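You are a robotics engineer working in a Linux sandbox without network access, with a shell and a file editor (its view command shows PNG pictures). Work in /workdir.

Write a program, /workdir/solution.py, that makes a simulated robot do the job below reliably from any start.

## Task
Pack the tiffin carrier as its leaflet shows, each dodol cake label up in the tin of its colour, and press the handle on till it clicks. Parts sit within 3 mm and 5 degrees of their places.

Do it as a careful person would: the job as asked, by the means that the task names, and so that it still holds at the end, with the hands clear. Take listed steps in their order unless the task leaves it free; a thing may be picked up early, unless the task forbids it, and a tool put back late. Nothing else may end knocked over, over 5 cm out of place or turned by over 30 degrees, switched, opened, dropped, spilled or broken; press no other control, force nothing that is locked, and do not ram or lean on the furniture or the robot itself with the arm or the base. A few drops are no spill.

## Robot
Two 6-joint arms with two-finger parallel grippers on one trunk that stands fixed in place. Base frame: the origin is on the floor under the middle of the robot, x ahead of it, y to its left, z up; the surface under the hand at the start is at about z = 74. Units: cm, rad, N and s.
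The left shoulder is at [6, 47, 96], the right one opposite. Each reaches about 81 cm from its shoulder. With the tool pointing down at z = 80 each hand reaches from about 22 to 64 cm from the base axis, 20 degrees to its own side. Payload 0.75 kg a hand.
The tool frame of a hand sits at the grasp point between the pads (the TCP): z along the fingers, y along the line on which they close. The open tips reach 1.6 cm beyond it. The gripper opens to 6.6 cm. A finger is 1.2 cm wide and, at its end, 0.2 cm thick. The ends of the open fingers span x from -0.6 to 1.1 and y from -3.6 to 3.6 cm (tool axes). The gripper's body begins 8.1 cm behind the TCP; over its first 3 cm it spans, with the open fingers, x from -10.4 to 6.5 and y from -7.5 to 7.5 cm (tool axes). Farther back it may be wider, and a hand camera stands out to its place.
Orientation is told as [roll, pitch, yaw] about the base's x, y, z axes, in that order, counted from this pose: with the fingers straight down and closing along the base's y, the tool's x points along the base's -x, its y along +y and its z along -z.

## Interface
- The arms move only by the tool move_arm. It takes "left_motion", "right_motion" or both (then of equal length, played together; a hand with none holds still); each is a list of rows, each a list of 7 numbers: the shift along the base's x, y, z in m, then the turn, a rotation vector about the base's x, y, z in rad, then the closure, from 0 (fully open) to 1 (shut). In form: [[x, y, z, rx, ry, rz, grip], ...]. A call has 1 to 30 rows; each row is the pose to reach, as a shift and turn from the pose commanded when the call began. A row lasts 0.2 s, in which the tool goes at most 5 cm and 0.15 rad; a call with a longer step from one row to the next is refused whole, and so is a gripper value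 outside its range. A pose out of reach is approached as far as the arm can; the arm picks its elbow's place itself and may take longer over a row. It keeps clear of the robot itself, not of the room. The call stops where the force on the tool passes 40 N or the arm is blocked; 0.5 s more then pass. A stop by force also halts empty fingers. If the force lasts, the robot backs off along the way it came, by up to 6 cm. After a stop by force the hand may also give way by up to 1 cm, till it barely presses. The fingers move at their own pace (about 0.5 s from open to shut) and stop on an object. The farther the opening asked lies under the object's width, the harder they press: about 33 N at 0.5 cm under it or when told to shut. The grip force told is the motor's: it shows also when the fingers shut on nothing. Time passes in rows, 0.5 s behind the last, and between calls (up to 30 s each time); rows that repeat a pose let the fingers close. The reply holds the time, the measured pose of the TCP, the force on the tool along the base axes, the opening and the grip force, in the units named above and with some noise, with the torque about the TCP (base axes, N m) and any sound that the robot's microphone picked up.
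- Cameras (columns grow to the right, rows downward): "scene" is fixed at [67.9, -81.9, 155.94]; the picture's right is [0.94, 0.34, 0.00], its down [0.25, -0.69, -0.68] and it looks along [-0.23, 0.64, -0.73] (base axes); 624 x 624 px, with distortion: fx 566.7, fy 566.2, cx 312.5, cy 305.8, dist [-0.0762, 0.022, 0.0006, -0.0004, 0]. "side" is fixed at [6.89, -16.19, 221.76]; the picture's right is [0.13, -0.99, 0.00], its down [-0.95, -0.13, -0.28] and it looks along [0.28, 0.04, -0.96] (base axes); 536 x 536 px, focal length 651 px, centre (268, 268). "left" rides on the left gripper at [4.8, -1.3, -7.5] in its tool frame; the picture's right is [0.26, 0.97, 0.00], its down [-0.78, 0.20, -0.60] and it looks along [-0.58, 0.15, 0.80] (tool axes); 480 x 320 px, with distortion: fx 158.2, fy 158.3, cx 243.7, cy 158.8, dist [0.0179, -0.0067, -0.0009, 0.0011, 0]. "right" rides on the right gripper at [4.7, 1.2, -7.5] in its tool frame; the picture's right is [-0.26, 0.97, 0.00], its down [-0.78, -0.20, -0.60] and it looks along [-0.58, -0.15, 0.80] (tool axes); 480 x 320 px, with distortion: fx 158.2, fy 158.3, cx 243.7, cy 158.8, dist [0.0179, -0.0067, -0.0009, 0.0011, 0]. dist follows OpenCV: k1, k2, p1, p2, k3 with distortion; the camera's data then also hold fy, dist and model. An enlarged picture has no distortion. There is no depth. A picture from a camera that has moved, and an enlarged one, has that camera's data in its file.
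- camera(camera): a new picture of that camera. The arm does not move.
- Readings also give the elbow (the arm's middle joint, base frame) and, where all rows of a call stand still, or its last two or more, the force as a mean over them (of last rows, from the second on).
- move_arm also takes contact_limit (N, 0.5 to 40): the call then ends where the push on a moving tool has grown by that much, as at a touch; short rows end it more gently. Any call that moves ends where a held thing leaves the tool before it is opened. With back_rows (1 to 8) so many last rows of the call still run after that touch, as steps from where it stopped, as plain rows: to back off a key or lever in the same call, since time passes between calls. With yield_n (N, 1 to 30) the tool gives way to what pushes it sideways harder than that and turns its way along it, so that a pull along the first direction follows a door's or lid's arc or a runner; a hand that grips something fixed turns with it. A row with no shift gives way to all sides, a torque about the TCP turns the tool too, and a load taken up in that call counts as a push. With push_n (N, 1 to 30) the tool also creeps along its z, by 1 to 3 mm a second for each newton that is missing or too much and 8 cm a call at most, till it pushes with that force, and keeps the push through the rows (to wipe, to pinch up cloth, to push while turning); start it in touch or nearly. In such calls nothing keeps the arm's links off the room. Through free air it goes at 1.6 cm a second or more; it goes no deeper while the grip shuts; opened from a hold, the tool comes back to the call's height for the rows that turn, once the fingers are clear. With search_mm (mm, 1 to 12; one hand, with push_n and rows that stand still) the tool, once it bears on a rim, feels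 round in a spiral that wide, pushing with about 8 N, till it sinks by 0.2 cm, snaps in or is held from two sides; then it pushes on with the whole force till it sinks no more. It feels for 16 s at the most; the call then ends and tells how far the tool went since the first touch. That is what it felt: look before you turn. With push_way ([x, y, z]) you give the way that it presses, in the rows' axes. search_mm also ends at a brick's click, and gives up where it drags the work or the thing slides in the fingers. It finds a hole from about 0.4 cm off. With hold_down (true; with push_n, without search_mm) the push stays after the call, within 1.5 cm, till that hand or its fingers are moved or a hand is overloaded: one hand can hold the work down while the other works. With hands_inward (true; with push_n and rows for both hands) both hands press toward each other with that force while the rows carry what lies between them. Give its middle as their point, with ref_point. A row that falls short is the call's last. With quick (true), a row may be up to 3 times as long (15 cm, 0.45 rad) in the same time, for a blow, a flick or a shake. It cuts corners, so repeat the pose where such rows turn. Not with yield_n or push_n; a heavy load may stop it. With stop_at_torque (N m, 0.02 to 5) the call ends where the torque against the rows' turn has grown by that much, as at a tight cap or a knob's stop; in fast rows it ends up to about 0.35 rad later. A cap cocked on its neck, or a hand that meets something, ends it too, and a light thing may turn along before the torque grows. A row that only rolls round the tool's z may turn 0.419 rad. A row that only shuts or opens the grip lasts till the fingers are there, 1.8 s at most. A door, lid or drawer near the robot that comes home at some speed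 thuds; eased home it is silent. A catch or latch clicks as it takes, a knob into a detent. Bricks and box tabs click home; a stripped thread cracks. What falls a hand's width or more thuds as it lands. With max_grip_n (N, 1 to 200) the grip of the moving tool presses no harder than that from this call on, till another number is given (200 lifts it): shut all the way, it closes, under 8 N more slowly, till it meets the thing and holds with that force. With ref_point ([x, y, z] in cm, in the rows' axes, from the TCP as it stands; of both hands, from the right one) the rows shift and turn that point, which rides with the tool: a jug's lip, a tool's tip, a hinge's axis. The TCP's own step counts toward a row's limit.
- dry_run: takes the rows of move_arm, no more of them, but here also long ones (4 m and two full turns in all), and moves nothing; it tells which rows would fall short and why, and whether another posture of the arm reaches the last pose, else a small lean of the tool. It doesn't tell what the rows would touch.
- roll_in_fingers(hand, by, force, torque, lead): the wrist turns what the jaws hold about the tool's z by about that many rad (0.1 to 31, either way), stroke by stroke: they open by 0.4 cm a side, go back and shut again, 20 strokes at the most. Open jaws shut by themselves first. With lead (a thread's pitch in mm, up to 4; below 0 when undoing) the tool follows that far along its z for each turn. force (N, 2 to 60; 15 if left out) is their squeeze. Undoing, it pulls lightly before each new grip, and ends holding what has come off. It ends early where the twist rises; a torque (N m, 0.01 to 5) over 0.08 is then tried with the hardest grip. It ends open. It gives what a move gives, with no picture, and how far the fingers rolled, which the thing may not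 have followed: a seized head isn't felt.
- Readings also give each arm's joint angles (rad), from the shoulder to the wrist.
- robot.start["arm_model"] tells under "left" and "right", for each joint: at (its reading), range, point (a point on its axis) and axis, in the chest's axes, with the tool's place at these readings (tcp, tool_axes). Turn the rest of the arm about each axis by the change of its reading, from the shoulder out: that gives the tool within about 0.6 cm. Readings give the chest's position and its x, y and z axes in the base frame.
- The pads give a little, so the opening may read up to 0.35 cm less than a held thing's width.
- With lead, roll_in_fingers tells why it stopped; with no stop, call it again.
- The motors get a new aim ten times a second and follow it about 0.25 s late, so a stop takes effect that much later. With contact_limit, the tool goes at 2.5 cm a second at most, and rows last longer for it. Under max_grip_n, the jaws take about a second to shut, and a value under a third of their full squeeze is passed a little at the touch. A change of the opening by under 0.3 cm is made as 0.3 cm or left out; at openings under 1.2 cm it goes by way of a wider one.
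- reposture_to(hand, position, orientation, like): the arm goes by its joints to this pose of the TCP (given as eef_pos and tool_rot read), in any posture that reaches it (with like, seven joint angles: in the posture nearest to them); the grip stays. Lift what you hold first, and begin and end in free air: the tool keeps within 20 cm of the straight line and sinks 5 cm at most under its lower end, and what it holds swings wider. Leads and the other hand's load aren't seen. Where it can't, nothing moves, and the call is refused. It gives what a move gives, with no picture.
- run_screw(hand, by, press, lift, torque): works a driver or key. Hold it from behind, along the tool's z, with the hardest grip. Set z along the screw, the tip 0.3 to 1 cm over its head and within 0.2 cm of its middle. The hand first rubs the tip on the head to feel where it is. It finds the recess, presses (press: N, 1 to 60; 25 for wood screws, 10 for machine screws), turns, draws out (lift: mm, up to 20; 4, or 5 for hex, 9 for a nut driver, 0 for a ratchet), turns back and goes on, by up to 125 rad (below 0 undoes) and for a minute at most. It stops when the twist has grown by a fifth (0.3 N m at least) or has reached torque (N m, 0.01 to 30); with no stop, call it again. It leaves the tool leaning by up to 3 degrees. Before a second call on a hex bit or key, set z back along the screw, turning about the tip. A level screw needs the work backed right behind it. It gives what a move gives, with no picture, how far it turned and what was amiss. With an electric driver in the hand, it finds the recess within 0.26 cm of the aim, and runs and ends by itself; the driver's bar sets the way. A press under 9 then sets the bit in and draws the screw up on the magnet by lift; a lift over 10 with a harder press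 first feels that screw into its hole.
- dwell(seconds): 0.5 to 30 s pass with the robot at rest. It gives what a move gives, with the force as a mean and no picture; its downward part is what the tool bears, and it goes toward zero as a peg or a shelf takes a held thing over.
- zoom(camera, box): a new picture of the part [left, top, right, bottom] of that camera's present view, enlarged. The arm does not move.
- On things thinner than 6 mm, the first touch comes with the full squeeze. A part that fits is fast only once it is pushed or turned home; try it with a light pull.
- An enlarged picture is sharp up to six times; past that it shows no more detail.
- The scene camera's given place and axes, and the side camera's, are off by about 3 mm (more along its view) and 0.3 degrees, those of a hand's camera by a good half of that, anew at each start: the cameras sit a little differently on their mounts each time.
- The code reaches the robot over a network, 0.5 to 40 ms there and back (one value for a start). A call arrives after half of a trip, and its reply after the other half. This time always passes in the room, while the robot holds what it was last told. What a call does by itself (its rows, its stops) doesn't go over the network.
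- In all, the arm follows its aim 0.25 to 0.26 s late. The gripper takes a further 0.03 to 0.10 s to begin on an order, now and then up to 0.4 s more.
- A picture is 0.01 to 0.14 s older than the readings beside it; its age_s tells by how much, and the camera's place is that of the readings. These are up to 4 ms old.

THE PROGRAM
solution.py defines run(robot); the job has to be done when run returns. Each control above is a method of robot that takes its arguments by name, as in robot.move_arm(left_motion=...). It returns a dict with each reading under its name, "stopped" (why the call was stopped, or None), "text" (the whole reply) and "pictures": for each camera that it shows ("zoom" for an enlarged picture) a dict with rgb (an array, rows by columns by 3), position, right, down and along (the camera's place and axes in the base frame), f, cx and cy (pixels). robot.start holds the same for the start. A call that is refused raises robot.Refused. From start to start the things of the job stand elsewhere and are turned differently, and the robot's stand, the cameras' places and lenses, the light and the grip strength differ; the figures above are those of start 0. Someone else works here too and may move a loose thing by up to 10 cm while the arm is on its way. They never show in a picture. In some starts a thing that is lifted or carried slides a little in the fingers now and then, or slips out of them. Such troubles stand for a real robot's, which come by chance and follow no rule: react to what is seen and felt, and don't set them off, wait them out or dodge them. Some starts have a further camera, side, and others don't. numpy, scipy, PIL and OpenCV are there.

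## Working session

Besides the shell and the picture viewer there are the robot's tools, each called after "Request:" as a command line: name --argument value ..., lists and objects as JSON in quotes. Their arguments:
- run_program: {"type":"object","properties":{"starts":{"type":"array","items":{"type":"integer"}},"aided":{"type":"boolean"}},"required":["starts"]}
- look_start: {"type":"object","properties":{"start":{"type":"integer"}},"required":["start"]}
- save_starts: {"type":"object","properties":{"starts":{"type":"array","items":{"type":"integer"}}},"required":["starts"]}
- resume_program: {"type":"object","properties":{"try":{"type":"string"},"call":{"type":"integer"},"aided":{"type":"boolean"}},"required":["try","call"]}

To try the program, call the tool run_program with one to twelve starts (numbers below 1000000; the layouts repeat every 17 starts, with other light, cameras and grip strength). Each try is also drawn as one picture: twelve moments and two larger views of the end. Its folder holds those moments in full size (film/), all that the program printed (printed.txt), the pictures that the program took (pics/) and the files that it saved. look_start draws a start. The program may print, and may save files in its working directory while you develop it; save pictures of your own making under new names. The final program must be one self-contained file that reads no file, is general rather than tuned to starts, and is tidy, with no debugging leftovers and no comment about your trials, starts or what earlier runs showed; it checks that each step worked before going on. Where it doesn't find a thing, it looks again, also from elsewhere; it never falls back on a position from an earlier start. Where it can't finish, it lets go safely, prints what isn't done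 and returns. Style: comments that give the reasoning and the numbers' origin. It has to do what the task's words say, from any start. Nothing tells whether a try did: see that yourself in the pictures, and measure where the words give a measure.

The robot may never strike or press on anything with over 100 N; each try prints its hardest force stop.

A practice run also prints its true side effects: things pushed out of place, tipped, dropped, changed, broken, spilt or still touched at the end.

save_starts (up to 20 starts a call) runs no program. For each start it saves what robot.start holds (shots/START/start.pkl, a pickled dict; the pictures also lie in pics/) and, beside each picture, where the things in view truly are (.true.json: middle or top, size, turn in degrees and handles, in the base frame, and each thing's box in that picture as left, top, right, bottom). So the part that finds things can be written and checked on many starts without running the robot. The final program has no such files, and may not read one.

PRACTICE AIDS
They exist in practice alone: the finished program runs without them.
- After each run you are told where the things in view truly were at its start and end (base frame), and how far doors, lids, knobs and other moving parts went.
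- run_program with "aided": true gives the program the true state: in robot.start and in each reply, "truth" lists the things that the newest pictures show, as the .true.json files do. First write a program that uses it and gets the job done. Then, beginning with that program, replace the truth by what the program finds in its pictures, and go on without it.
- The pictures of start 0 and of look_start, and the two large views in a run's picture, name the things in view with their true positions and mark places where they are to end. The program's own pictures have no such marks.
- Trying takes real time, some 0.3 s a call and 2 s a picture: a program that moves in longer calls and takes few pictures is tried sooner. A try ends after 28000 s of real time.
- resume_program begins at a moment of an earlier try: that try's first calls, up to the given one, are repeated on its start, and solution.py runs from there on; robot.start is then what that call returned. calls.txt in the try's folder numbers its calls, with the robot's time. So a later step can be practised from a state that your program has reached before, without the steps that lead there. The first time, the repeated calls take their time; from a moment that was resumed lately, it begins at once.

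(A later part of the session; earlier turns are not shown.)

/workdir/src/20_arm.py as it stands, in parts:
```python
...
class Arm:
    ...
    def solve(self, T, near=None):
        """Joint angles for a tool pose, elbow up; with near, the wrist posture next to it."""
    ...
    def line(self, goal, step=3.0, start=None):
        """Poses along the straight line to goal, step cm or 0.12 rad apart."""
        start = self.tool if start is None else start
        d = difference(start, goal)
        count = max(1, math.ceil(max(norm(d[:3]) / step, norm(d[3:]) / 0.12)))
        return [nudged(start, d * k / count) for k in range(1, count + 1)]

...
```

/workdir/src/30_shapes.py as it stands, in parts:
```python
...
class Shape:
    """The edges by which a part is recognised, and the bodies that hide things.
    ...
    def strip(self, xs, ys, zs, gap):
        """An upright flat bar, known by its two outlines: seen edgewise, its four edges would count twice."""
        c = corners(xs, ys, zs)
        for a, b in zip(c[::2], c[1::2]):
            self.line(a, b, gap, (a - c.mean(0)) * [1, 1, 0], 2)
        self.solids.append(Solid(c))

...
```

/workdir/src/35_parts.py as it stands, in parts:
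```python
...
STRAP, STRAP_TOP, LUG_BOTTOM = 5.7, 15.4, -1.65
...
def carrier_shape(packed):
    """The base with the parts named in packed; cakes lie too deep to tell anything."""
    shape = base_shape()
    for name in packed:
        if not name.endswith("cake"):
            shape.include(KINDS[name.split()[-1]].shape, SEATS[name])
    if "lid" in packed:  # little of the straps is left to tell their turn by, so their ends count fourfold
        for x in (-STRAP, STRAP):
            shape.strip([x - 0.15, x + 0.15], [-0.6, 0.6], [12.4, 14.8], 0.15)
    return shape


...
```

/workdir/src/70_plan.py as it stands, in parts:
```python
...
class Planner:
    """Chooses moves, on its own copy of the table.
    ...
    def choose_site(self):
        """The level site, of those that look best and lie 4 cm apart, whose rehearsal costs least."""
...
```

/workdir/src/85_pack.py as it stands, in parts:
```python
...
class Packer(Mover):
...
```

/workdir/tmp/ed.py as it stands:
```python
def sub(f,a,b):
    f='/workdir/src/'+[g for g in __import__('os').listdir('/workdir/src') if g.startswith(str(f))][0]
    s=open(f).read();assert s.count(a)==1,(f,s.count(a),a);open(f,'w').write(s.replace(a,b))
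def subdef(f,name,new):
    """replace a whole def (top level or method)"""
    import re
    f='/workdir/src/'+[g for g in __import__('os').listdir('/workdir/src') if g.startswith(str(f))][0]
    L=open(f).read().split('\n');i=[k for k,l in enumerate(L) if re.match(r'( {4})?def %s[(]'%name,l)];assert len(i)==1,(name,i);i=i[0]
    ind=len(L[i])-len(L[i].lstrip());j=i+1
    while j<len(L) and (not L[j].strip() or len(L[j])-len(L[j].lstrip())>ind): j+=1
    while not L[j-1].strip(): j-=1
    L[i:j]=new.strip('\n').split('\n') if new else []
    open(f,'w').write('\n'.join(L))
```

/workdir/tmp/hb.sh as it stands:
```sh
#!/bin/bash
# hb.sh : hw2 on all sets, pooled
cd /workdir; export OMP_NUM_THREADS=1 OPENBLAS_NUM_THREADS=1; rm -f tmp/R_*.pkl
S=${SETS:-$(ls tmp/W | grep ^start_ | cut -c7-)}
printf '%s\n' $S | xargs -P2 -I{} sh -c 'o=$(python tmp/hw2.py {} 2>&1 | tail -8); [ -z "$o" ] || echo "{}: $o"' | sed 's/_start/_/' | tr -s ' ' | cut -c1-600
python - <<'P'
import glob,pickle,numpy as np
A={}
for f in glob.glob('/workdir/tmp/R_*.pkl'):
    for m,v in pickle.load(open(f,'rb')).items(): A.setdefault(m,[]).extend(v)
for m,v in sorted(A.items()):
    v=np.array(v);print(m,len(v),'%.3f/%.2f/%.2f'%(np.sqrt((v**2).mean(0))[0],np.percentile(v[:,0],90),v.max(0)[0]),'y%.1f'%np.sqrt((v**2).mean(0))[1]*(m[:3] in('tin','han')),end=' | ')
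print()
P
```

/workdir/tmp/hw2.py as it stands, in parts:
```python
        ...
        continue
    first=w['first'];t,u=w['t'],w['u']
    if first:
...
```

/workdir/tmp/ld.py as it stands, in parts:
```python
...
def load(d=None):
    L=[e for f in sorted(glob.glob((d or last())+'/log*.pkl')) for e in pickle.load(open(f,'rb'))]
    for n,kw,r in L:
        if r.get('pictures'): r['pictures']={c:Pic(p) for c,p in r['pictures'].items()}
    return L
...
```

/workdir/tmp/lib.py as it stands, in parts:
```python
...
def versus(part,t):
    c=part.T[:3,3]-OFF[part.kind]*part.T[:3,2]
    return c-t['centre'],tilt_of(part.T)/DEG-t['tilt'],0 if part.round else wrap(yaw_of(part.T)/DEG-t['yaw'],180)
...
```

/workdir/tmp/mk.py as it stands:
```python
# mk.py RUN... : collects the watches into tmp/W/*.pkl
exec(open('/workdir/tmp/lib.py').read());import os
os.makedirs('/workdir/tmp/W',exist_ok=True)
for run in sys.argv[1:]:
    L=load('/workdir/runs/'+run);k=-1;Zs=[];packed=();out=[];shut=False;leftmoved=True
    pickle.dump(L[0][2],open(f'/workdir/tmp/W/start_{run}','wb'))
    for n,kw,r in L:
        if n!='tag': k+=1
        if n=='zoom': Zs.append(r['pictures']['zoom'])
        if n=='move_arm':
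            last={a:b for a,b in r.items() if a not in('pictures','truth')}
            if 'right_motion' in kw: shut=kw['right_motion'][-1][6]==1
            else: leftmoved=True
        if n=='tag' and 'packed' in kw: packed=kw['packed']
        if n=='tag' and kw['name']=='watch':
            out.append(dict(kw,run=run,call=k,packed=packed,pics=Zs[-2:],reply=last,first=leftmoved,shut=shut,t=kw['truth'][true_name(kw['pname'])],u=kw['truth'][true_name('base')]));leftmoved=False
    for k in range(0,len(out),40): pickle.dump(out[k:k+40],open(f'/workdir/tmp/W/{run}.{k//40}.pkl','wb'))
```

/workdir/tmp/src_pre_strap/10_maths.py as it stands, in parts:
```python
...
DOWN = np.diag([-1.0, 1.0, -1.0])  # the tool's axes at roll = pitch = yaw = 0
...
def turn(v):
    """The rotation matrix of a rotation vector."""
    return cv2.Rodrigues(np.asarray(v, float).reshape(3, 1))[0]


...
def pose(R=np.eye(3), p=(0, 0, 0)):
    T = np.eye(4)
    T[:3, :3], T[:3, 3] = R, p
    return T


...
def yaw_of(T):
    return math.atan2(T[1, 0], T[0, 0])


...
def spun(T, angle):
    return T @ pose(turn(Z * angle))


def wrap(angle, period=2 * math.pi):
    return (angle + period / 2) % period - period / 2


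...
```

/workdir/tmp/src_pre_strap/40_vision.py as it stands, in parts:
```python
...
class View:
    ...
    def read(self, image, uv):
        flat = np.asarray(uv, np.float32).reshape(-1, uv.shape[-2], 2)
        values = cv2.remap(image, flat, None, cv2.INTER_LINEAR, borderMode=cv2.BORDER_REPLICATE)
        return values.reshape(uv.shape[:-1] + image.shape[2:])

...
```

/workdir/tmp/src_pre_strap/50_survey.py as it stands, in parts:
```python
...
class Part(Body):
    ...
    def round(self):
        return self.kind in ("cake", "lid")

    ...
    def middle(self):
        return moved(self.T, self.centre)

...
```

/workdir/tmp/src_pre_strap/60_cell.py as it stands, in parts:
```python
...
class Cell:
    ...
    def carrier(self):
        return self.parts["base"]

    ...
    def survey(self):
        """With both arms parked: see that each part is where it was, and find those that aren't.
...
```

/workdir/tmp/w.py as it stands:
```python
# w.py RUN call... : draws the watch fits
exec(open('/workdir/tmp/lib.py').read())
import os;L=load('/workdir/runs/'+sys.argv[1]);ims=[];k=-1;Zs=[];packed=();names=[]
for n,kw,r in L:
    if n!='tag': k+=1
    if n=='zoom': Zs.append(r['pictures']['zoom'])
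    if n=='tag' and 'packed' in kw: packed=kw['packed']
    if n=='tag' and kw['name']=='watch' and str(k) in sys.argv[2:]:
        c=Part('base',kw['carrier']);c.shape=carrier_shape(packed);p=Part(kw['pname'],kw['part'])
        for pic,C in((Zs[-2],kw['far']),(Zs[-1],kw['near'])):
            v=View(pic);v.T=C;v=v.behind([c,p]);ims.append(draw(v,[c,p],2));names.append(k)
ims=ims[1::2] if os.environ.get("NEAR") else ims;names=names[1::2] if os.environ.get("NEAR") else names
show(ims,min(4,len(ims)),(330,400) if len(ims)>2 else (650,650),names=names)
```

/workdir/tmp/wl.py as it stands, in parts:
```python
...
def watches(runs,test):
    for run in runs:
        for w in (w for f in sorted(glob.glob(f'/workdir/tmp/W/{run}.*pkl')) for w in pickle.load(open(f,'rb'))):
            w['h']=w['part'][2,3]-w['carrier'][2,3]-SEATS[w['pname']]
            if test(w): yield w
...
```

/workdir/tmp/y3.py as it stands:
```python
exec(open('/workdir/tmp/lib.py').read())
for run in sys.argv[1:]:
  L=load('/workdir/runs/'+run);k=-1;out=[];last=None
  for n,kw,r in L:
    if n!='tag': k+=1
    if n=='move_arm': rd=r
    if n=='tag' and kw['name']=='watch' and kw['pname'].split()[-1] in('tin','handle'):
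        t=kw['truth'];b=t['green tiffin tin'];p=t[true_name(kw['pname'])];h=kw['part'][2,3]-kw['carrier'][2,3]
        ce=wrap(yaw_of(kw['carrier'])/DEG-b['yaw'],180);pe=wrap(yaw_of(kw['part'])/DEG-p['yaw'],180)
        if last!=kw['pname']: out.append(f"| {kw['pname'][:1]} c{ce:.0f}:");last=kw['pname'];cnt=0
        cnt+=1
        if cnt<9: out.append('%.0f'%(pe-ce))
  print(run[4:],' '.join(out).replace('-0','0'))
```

```bash
cd /workdir; cat runs/020_start6007/pics/004_zoom.json; echo; cat > tmp/t1.py <<'E'
exec(open('/workdir/tmp/lib.py').read());import json,time,resource,signal,traceback
D='/workdir/runs/020_start6007/pics/'
def pic(n):
    j=json.load(open(D+n+'.json'));j['rgb']=cv2.imread(D+n+'.png')[...,::-1].copy();return j
class RB:
    start=pickle.load(open('/workdir/shots/6007/start.pkl','rb'));k=3
    def zoom(s,**kw): s.k+=1;return dict(pictures=dict(zoom=pic('%03d_zoom'%s.k)))
c=Packer(RB())
for a in c.arms: a.read=pose(turn(Z*-0.9*a.side)@DOWN,[11,20*a.side,104]);a.angles=a.solve(a.read)
t=time.time();c.survey();print('survey',time.time()-t,c.missing,len(c.boards),flush=True)
pickle.dump(({n:p.T for n,p in c.parts.items()},c.boards),open('/workdir/tmp/s6007.pkl','wb'))
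for n,p in c.parts.items(): print(n,p.middle.round(1))
_r=Planner.rehearse
def reh(s,most):
    t=time.time();r=_r(s,most);print(s.site,most,r,round(time.time()-t),resource.getrusage(0).ru_maxrss//1024,flush=True);return r
Planner.rehearse=reh
def alarm(*a): traceback.print_stack(a[1]);sys.exit()
signal.signal(signal.SIGALRM,alarm);signal.alarm(240)
print(Planner(c).choose_site())
E
```

```text
{"position": [19.61, 86.44, 142.2], "right": [-0.952, -0.306, 0.0], "down": [-0.2048, 0.6372, -0.743], "along": [0.2273, -0.7074, -0.6693], "f": 696.8, "cx": 321.7, "cy": 315.2, "age_s": 0.078}
```

Request:
save_starts --starts '[6007]'

```text
shots/6007: start.pkl, pics/000_scene.true.json, pics/000_right.true.json, pics/000_left.true.json, pics/000_side.true.json
```

```bash
cd /workdir; OMP_NUM_THREADS=1 python tmp/t1.py 2>&1 | cut -c1-160 | tail -40
```

```text
survey 33.55814337730408 [] 2
red tin [34.  44.2 79.3]
purple tin [53.5 37.9 79.3]
yellow tin [58.4 11.4 78.5]
base [42.2  6.3 78.5]
lid [ 33.  -35.   75.4]
yellow cake [ 56.5 -12.4  77.2]
red cake [31.  -8.8 77. ]
green cake [ 30.9 -21.   77.4]
purple cake [30.1 11.3 76.6]
handle [ 51.5 -30.6  75.8]
[ 45.5 -24.   79.3] 19.971773855325385 8.947290761976038 5 449
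[ 48.5 -21.   79.3] 8.91085988096272 8.70844801410204 2 449
[ 45.5 -28.5  79.3] 8.624540146346344 8.53506749275413 2 449
[ 45.5 -18.   79.3] 8.532943506467678 8.174734879507358 3 449
[ 50.  -25.5  79.3] 8.168670216301525 inf 2 449
[ 50.  -30.   79.3] 8.032224954551479 7.9052364100178725 3 451
[ 39.5 -21.   79.3] 7.7230237189693165 inf 3 451
[ 41.  -30.   79.3] 8.016529191291404 inf 3 451
[ 41.  -25.5  79.3] 8.076974155956803 inf 5 451
[ 36.5 -25.5  79.3] 7.599412252258512 inf 4 451
[ 50. -30.   0.]
```

```bash
cd /workdir; awk '$1>=645 && $1<=680' runs/020_start6003/dbg.txt | grep -v "travel" | cut -c1-140; echo; awk '$1>=785 && $1<=817' runs/020_start6008/dbg.txt | grep -v travel| cut -c1-140; echo; for s in 6010 6014; do grep -A70 "MOVE handle right final=True" runs/020_start$s/dbg.txt | grep -E "gate|watch|down" | cut -c1-100; done
```

```text
645   opening 1.67 force 33.0
647   hold handle 0.60 d=(-0.17 -0.07 -0.15|0.1 0.9 -0.0) vs[0.1 0.0 0.2 t92/92 y-0]
653    turns 2 -3 0.10
653    watch [58 47 58 53] 3 dt=0.34 rel[0.13 0.17 0.01 t3/0 y-3]
657    watch [57 46 60 53] 2 dt=0.08 rel[0.19 0.12 -0.01 t2/0 y-5]
657   gate 0 h=3.2 0.42 -0.11 t1.5 c0.1
660    watch [57 45 59 52] 0 dt=0.02 rel[0.27 -0.04 -0.08 t1/0 y-7]
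660   gate 0 h=3.2 0.25 0.02 t1.0 c0.1
667    watch [55 44 51 52] 2 dt=0.07 rel[0.20 0.09 0.00 t1/0 y-7]
667   gate 1 h=1.6 0.09 0.00 t0.4 c0.2
668   down [0.2  1.14 0.01] true[-0.2 0.1 1.1 t1]
673    watch [54 31 55 38] 1 dt=0.37 rel[0.49 -0.34 -0.63 t27/0 y-2]
673 TROUBLE the hands' cameras lost sight of the handle
679    watch [55 30 59 36] 2 dt=0.35 rel[0.13 0.08 0.16 t27/0 y-2]
679 TROUBLE the handle does not show in the carrier

786   at grasp d=(0.04 -0.04 0.33|-0.0 -0.3 0.0)
787   opening 1.66 force 33.3
789   hold handle 0.53 d=(-0.01 -0.10 -0.13|0.5 -1.5 0.6) vs[0.4 0.2 0.3 t92/93 y-1]
794    watch [61 47 50 48] 4 dt=0.57 rel[0.22 -0.10 -0.04 t0/0 y-4]
797    watch [60 47 55 51] 2 dt=0.05 rel[0.28 -0.05 -0.02 t0/0 y-5]
797   gate 0 h=3.2 0.26 0.08 t0.1 c0.3
800    watch [60 47 55 51] 2 dt=0.02 rel[0.22 0.05 -0.06 t1/0 y-5]
800   gate 0 h=3.2 0.07 0.04 t0.4 c0.2
804    watch [60 48 46 49] 3 dt=0.06 rel[0.25 -0.01 -0.04 t0/0 y-5]
804   gate 1 h=1.6 0.08 0.06 t0.7 c0.2
805   down [0.21 0.78 0.04] true[-0.3 0.2 0.7 t4]
810    watch [59 30 52 34] 2 dt=0.11 rel[0.59 -0.23 -0.01 t27/0 y-2]
810 TROUBLE the hands' cameras lost sight of the handle
816    watch [59 33 54 37] 2 dt=0.55 rel[0.10 0.26 -0.06 t27/0 y0]
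816 TROUBLE the handle does not show in the carrier

641    watch [63 51 70 61] 2 dt=0.70 rel[0.11 -0.30 -0.17 t1/0 y-1]
651    watch [61 48 63 63] 4 dt=0.06 rel[0.16 -0.31 -0.15 t3/0 y0]
651   gate 0 h=3.2 0.35 -0.05 t3.4 c0.2
654    watch [62 52 63 60] 3 dt=0.05 rel[0.16 -0.25 -0.14 t1/0 y-2]
654   gate 0 h=3.2 0.37 0.16 t0.4 c0.2
664    watch [61 47 59 62] 4 dt=0.06 rel[0.12 -0.23 -0.09 t3/0 y-4]
664   gate 0 h=3.2 0.44 0.11 t4.1 c0.3
674    watch [60 49 61 61] 1 dt=0.02 rel[0.17 -0.28 -0.14 t4/0 y-5]
674   gate 0 h=3.2 0.35 0.07 t4.0 c0.3
684    watch [61 51 50 59] 4 dt=0.06 rel[0.15 -0.28 -0.08 t3/0 y-3]
684   gate 1 h=1.6 0.19 -0.08 t3.6 c0.3
694    watch [61 51 49 60] 2 dt=0.03 rel[0.07 -0.24 -0.07 t4/0 y-4]
694   gate 1 h=1.6 0.21 -0.07 t3.8 c0.3
704    watch [60 53 53 60] 0 dt=0.07 rel[0.09 -0.18 -0.11 t4/0 y-4]
704   gate 1 h=1.6 0.25 0.30 t3.8 c0.3
714    watch [61 52 49 60] 1 dt=0.03 rel[0.14 -0.19 -0.05 t4/0 y-3]
714   gate 1 h=1.6 0.18 -0.14 t4.1 c0.3
724    watch [60 51 50 58] 1 dt=0.03 rel[0.12 -0.08 -0.08 t4/0 y-3]
724   gate 1 h=1.6 0.28 -0.07 t4.0 c0.3
734    watch [60 52 52 59] 0 dt=0.08 rel[0.03 -0.10 -0.09 t5/0 y-3]
734   gate 1 h=1.6 0.33 0.12 t4.2 c0.3
744    watch [60 50 49 59] 4 dt=0.05 rel[0.09 -0.13 -0.02 t5/0 y-3]
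744   gate 1 h=1.6 0.24 -0.21 t4.7 c0.3
745   down [0.25 0.47 0.08] true[0.1 -0.2 0.5 t4]
750    watch [60 46 64 67] 4 dt=0.31 rel[-0.01 0.09 -0.07 t0/0 y-2]
581    watch [55 46 62 65] 4 dt=0.57 rel[0.03 0.23 -0.03 t0/0 y-1]
584    watch [56 44 74 62] 4 dt=0.04 rel[0.02 0.22 0.02 t2/0 y-1]
584   gate 0 h=3.2 0.28 -0.07 t2.5 c0.1
587    watch [56 41 77 63] 2 dt=0.04 rel[0.07 0.19 -0.03 t1/0 y-3]
587   gate 0 h=3.2 0.32 -0.03 t0.0 c0.1
591    watch [55 42 76 63] 4 dt=0.03 rel[0.06 0.25 -0.04 t1/0 y-4]
591   gate 0 h=3.2 0.23 0.06 t0.3 c0.1
594    watch [56 45 65 64] 3 dt=0.03 rel[0.05 0.22 -0.02 t1/0 y-6]
594   gate 1 h=1.6 0.26 0.18 t0.9 c0.1
598    watch [56 44 61 64] 4 dt=0.08 rel[0.07 0.16 -0.04 t2/0 y-0]
598   gate 1 h=1.6 0.59 -0.14 t1.0 c0.0
603    watch [56 43 62 63] 0 dt=0.09 rel[0.04 0.21 -0.06 t1/0 y-0]
603   gate 1 h=1.6 0.13 0.04 t0.4 c0.1
604   down [0.07 0.17 0.01] true[-0.1 0.0 0.1 t0]
609    watch [56 43 71 66] 2 dt=0.25 rel[0.13 0.18 -0.06 t0/0 y2]
```

```bash
cd /workdir; for s in 6001 6003 6008 6010 6011 6012 6014 6015 106 5030; do python tmp/mk.py 020_start$s; done; python tmp/y3.py 020_start{6003,6008,6010,6014} | sed 's/|.*| h/h/'; DOT=12 python tmp/w.py 020_start6003 660
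```

```text
start6003 h c2: -3 -5 -7 -7 -2 -2 -3
start6008 h c2: -4 -5 -5 -5 -2 0 -1
start6010 h c-1: -1 0 -2 -4 -5 -3 -4 -4
start6014 h c0: -1 -1 -3 -4 -6 0 0 2
```

View /workdir/tmp/m1.png

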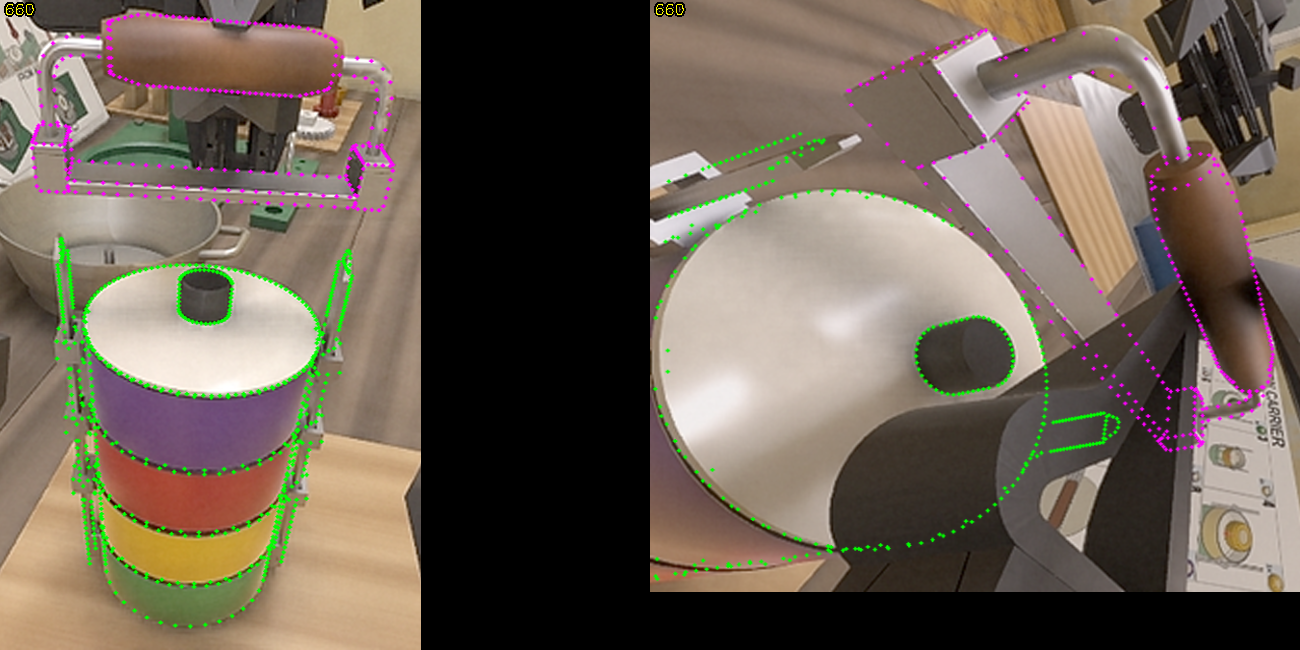

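```bash
cd /workdir; cat > tmp/e1.py <<'E'
from ed import *
sub(35,'''    if "lid" in packed:  # little of the straps is left to tell their turn by, so their ends count fourfold
        for x in (-STRAP, STRAP):
            shape.strip([x - 0.15, x + 0.15], [-0.6, 0.6], [12.4, 14.8], 0.15)
''','')
E
cd tmp; python e1.py; cd ..; cat > tmp/pa.py <<'E'
_cs=carrier_shape
@functools.cache
def carrier_shape(packed):
    G=float(os.environ.get('G',0));Z0=float(os.environ.get('Z0',12.4));TIP=float(os.environ.get('TIP',0))
    shape=Shape();shape.samples,shape.barrels=_cs(packed).samples,_cs(packed).barrels
    for x in (-STRAP,STRAP):
        if G: shape.strip([x-.15,x+.15],[-.6,.6],[Z0,14.8],G)
        if TIP:
            P=[[x, -0.6, 14.8], [x, -0.25, STRAP_TOP], [x, 0.25, STRAP_TOP], [x, 0.6, 14.8]]
            for a,b in zip(P,P[1:]): shape.line(a,b,TIP)
    shape.solids=_cs(packed).solids
    return shape
_w=Packer.watch
def watch(s,part,first=False):
    if first: s.anch=yaw_of(s.carrier.T)
    elif os.environ.get('ANCH'): s.carrier.T=spun(s.carrier.T,wrap(s.anch-yaw_of(s.carrier.T)))
    return _w(s,part,first)
Packer.watch=watch
E
sed -i "s/^    first=w\['first'\];t,u=w\['t'\],w\['u'\]/    first=w['first'];t,u=w['t'],w['u']\n    if t['tilt']>15 or u['tilt']>5 or (w['run']=='019_start106' and w['call']>683): continue/" tmp/hw2.py
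sed -i "s/'y%.1f'%np.sqrt((v\*\*2).mean(0))\[1\]/'y%.1f\/%.1f'%(np.sqrt((v**2).mean(0))[1],abs(v[:,1]).max())/" tmp/hb.sh
export Q=1 PATCH=tmp/pa.py KIND=handle; time (bash tmp/hb.sh; ANCH=1 bash tmp/hb.sh; ANCH=1 G=0.15 bash tmp/hb.sh)
```

```text
handle 77 0.223/0.32/0.42 y2.5/5.8 | handle* 18 0.143/0.21/0.27 y2.0/4.2 | 
handle 77 0.216/0.31/0.42 y1.5/4.2 | handle* 18 0.116/0.14/0.26 y0.9/1.6 | 
handle 77 0.210/0.30/0.42 y2.6/6.8 | handle* 18 0.125/0.20/0.22 y1.1/2.2 | 
real	9m18.244s
user	17m48.166s
sys	0m4.787s
```

```bash
cd /workdir; cat > tmp/t1.py <<'E'
exec(open('/workdir/tmp/lib.py').read());exec(open('/workdir/tmp/wl.py').read().split('\n',1)[1])
np.set_printoptions(precision=2,suppress=True,linewidth=150)
for f in sorted(glob.glob('/workdir/tmp/W/start_*')):
    run=f.split('start_',1)[1];E=[]
    for w in watches([run],lambda w:w['pname']=='handle' and w['shut'] and w['t']['tilt']<8 and not w['first']):
        c,p=Part('base',w['carrier']),Part('handle',w['part']);e=versus(p,w['t'])[0]-versus(c,w['u'])[0]
        R=w['carrier'][:3,:3].copy();far=(w['far']-w['part'])[:3,3];near=(w['near']-w['part'])[:3,3]
        if far@R[:,1]<0: R=R@turn(Z*math.pi)
        E.append(e@R)
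        if len(E)==3: break
    if E: print(run[:3],run[9:].ljust(5),np.mean(E,0),'far',(far@R).round(),'near',(near@R).round(1),'tool z',(w['tool'][:3,2]@R).round(1))
E
python tmp/t1.py
```

```text
019 103   [ 0.02 -0.11 -0.05] far [-7. 25. 12.] near [ 4.8 -8.7  3. ] tool z [-0.  1. -0.]
019 106   [ 0.2   0.25 -0.05] far [-2. 25. 10.] near [-8.9 -4.3  5.5] tool z [ 0.6  0.8 -0. ]
019 107   [-0.05 -0.18 -0.02] far [-1. 23. 12.] near [-4.4 -8.6  5.1] tool z [-0.  1. -0.]
019 5001  [-0.01  0.04 -0.02] far [13. 19.  7.] near [-8.   5.7  3.1] tool z [ 0.5 -0.9 -0.1]
019 5006  [-0.07  0.13 -0.02] far [ 1. 23. 11.] near [-5.3 -7.8  8. ] tool z [ 0.   0.9 -0.3]
019 5010  [-0.   -0.14 -0.07] far [20. 17.  8.] near [-6.4  6.7  2.4] tool z [ 0.3 -1.   0. ]
019 5014  [-0.06 -0.17  0.01] far [-0. 23. 11.] near [-8.2 -5.6  5.4] tool z [ 0.5  0.9 -0. ]
020 106   [ 0.04 -0.04  0.02] far [ 0. 23. 11.] near [-8.9 -4.3  5.7] tool z [ 0.6  0.8 -0.1]
020 5030  [ 0.06 -0.2  -0.02] far [-3. 22. 11.] near [-4.6 -8.3  5.5] tool z [-0.  1. -0.]
020 6001  [-0.01  0.38  0.05] far [ 7. 22. 11.] near [-0.1  9.   6.4] tool z [ 0.5 -0.9 -0.1]
020 6003  [ 0.22 -0.02 -0.03] far [ 3. 25. 11.] near [-6.6 -7.1  5.3] tool z [ 0.2  1.  -0. ]
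020 6008  [ 0.2  -0.14 -0.04] far [ 1. 22. 11.] near [-6.5 -7.1  5.7] tool z [ 0.2  1.  -0. ]
020 6010  [-0.02 -0.3  -0.13] far [ 9. 25.  6.] near [-8.9  4.4  2.8] tool z [ 0.6 -0.8 -0. ]
020 6011  [-0.17 -0.01 -0.05] far [-1. 22. 11.] near [-6.8 -7.5  5.1] tool z [0.2 1.  0. ]
020 6012  [ 0.1   0.09 -0.08] far [ 2. 23. 12.] near [-6.7 -7.3  6.6] tool z [ 0.2  1.  -0.2]
020 6014  [ 0.15  0.17 -0.02] far [10. 28. 11.] near [-8.5  4.6  3.1] tool z [ 0.6 -0.8 -0. ]
020 6015  [ 0.05  0.08 -0.04] far [ 1. 22. 10.] near [-8.5 -5.5  5. ] tool z [0.5 0.9 0. ]
```

```bash
cd /workdir; for d in runs/01[3-9]* runs/020*; do [ -f $d/dbg.txt ] && awk -v d=${d#runs/} '/MOVE handle right final=True/{h=1} h&&/ down /{printf "%s %s %s %s %s %s %s %s %s", d,$3,$4,$5,$6,$7,$8,$9,$10} h&&/released/{sub(/.*true/,"");print " -> " $0} h&&/TROUBLE the hands/{print " LOST"}' $d/dbg.txt; done | sed 's/_start/ /' | cut -c1-90; awk '$1>=575 && $1<=600' runs/020_start6001/dbg.txt | cut -c1-170
```

```text
013 103 [0.07 0.19 0.01]      -> [-0.1 0.0 0.2 t0]
013 104 [0.05 0.16 0.01]      -> [-0.1 0.0 0.2 t0]
013 105 [0.07 0.4 0.01]      -> [0.1 -0.1 0.2 t0]
013 106 [0.08 0.57 0.01]      -> [0.0 0.0 0.2 t0]
013 108 [0.21 0.32 0.02]      -> [0.0 -0.1 0.2 t0]
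013 109 [0.1 0.48 0.01]      -> [0.0 0.0 0.2 t0]
018 101 [0.04 0.29 0.01] true[0.0 0.1 0.4 t3]  -> [0.0 0.0 0.2 t0]
018 103 [0.14 0.2 0.01] true[0.0 -0.1 0.2 t1]  -> [0.0 -0.1 0.2 t0]
018 104 [0.2 0.47 0.02] true[-0.1 -0.1 0.3 t1]  -> [0.0 0.0 0.2 t0]
018 106 [0.16 0.17 0.01] true[0.0 0.0 0.2 t1]  -> [0.0 0.0 0.2 t0]
018 107 [0.1 0.31 0.01] true[-0.1 0.0 0.3 t1]  -> [-0.1 0.0 0.2 t0]
018 5012 [0.03 0.27 0. ] true[0.0 0.1 0.2 t2] -> [0.0 0.0 0.2 t0]
018 5033 [0.05 0.22 0.01] true[0.0 0.1 0.2 t1]  -> [0.0 0.0 0.2 t0]
019 103 [0.08 0.2 0.01] true[0.0 0.0 0.2 t1]  -> [0.0 0.0 0.2 t0]
019 106 [0.15 0.52 0.01] true[0.0 -0.2 0.5 t3]  -> [-0.1 0.0 0.2 t0]
019 106 [0.15 0.83 0.03] true[0.1 -0.3 0.8 t4]  -> [0.0 0.0 0.2 t0]
 LOST
019 107 [0.06 0.32 0. ] true[0.0 0.1 0.3 t2] -> [0.0 0.0 0.2 t0]
019 5001 [0.01 0.38 0.01] true[0.1 0.0 0.4 t1]  -> [0.0 -0.1 0.2 t0]
019 5006 [0.05 0.19 0. ] true[0.1 0.0 0.2 t1] -> [0.1 0.0 0.2 t0]
019 5010 [0.12 0.29 0. ] true[0.0 0.0 0.4 t0] -> [0.0 0.1 0.2 t0]
019 5014 [0.16 0.12 0. ] true[0.0 0.0 0.2 t0] -> [0.0 0.0 0.2 t0]
020 106 [0.08 0.23 0.01] true[0.0 -0.1 0.2 t1]  -> [0.0 -0.1 0.2 t0]
020 5030 [0.13 0.3 0.01] true[0.0 0.1 0.3 t2]  -> [0.0 -0.1 0.2 t0]
020 6001 [0.24 0.34 0.01] true[0.1 -0.1 0.2 t2]  -> [0.0 0.1 0.2 t0]
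020 6003 [0.2 1.14 0.01] true[-0.2 0.1 1.1 t1]  LOST
020 6008 [0.21 0.78 0.04] true[-0.3 0.2 0.7 t4]  LOST
020 6010 [0.25 0.47 0.08] true[0.1 -0.2 0.5 t4]  -> [0.0 0.0 0.2 t0]
020 6011 [0.1 0.22 0. ] true[0.1 0.1 0.2 t1] -> [0.0 0.0 0.2 t0]
020 6012 [0.06 0.42 0.01] true[-0.1 -0.1 0.5 t1]  -> [0.0 0.0 0.2 t0]
020 6014 [0.07 0.17 0.01] true[-0.1 0.0 0.1 t0]  -> [-0.1 -0.1 0.2 t0]
020 6015 [0.05 0.25 0.01] true[0.0 -0.1 0.3 t1]  -> [0.0 0.0 0.2 t0]
575   down [0.07 0.01 0.01] true[0.0 0.0 -0.1 t0]
580    watch [54 76 44 78] 2 dt=0.07 rel[-0.01 0.02 0.11 t0/0 y0]
580   released [0.01 0.06 0.01] true[0.0 0.0 -0.1 t0]
580 DONE lid [0.01 0.06 0.35] true[0.0 0.0 -0.1 t0]
580   travel left n=19 least=5.8 ends=5.8 top=104 to [ 11.  20. 104.]
581   travel right n=16 least=3.9 ends=3.9 top=104 to [ 11. -20. 104.]
586 survey: boards=2 missing=[] 
587 MOVE handle right final=True lean=27 level=True [ 35.4 -15.7  75.1] -> [ 43.4 -30.   93.5] vs[-0.1 0.2 -0.0 t92/92 y-0]
587   travel right n=13 least=4.0 ends=4.0 top=104 to [ 30.7 -19.8  83.8]
591   sight handle 0.67 d=(0.75 0.06 0.25|-0.4 -2.1 1.3)
591      err=(-0.39 0.19 0.16|2.7 2.0 -4.1) vs[0.2 0.2 -0.0 t92/92 y0]
593   sight handle 0.63 d=(0.02 0.20 0.04|-0.2 0.0 0.2)
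593      err=(-0.40 0.09 0.11|2.9 1.9 -4.2) vs[0.2 0.3 -0.0 t92/92 y0]
596   at grasp d=(-0.26 0.05 0.39|0.5 -0.4 -0.1)
597   ## stopped in row 1 (right hand): the force on the tool passed its limit at 40 N (the readings are from after the stop); the commanded pose is now the measured one
597 TROUBLE the right arm stopped in row 1 (right hand): the force on the tool passed its limit at 40 N (the readings are from after the stop); the commanded pose is now 
599   travel right n=14 least=3.7 ends=1.7 top=104 to [ 11. -20. 104.]
```

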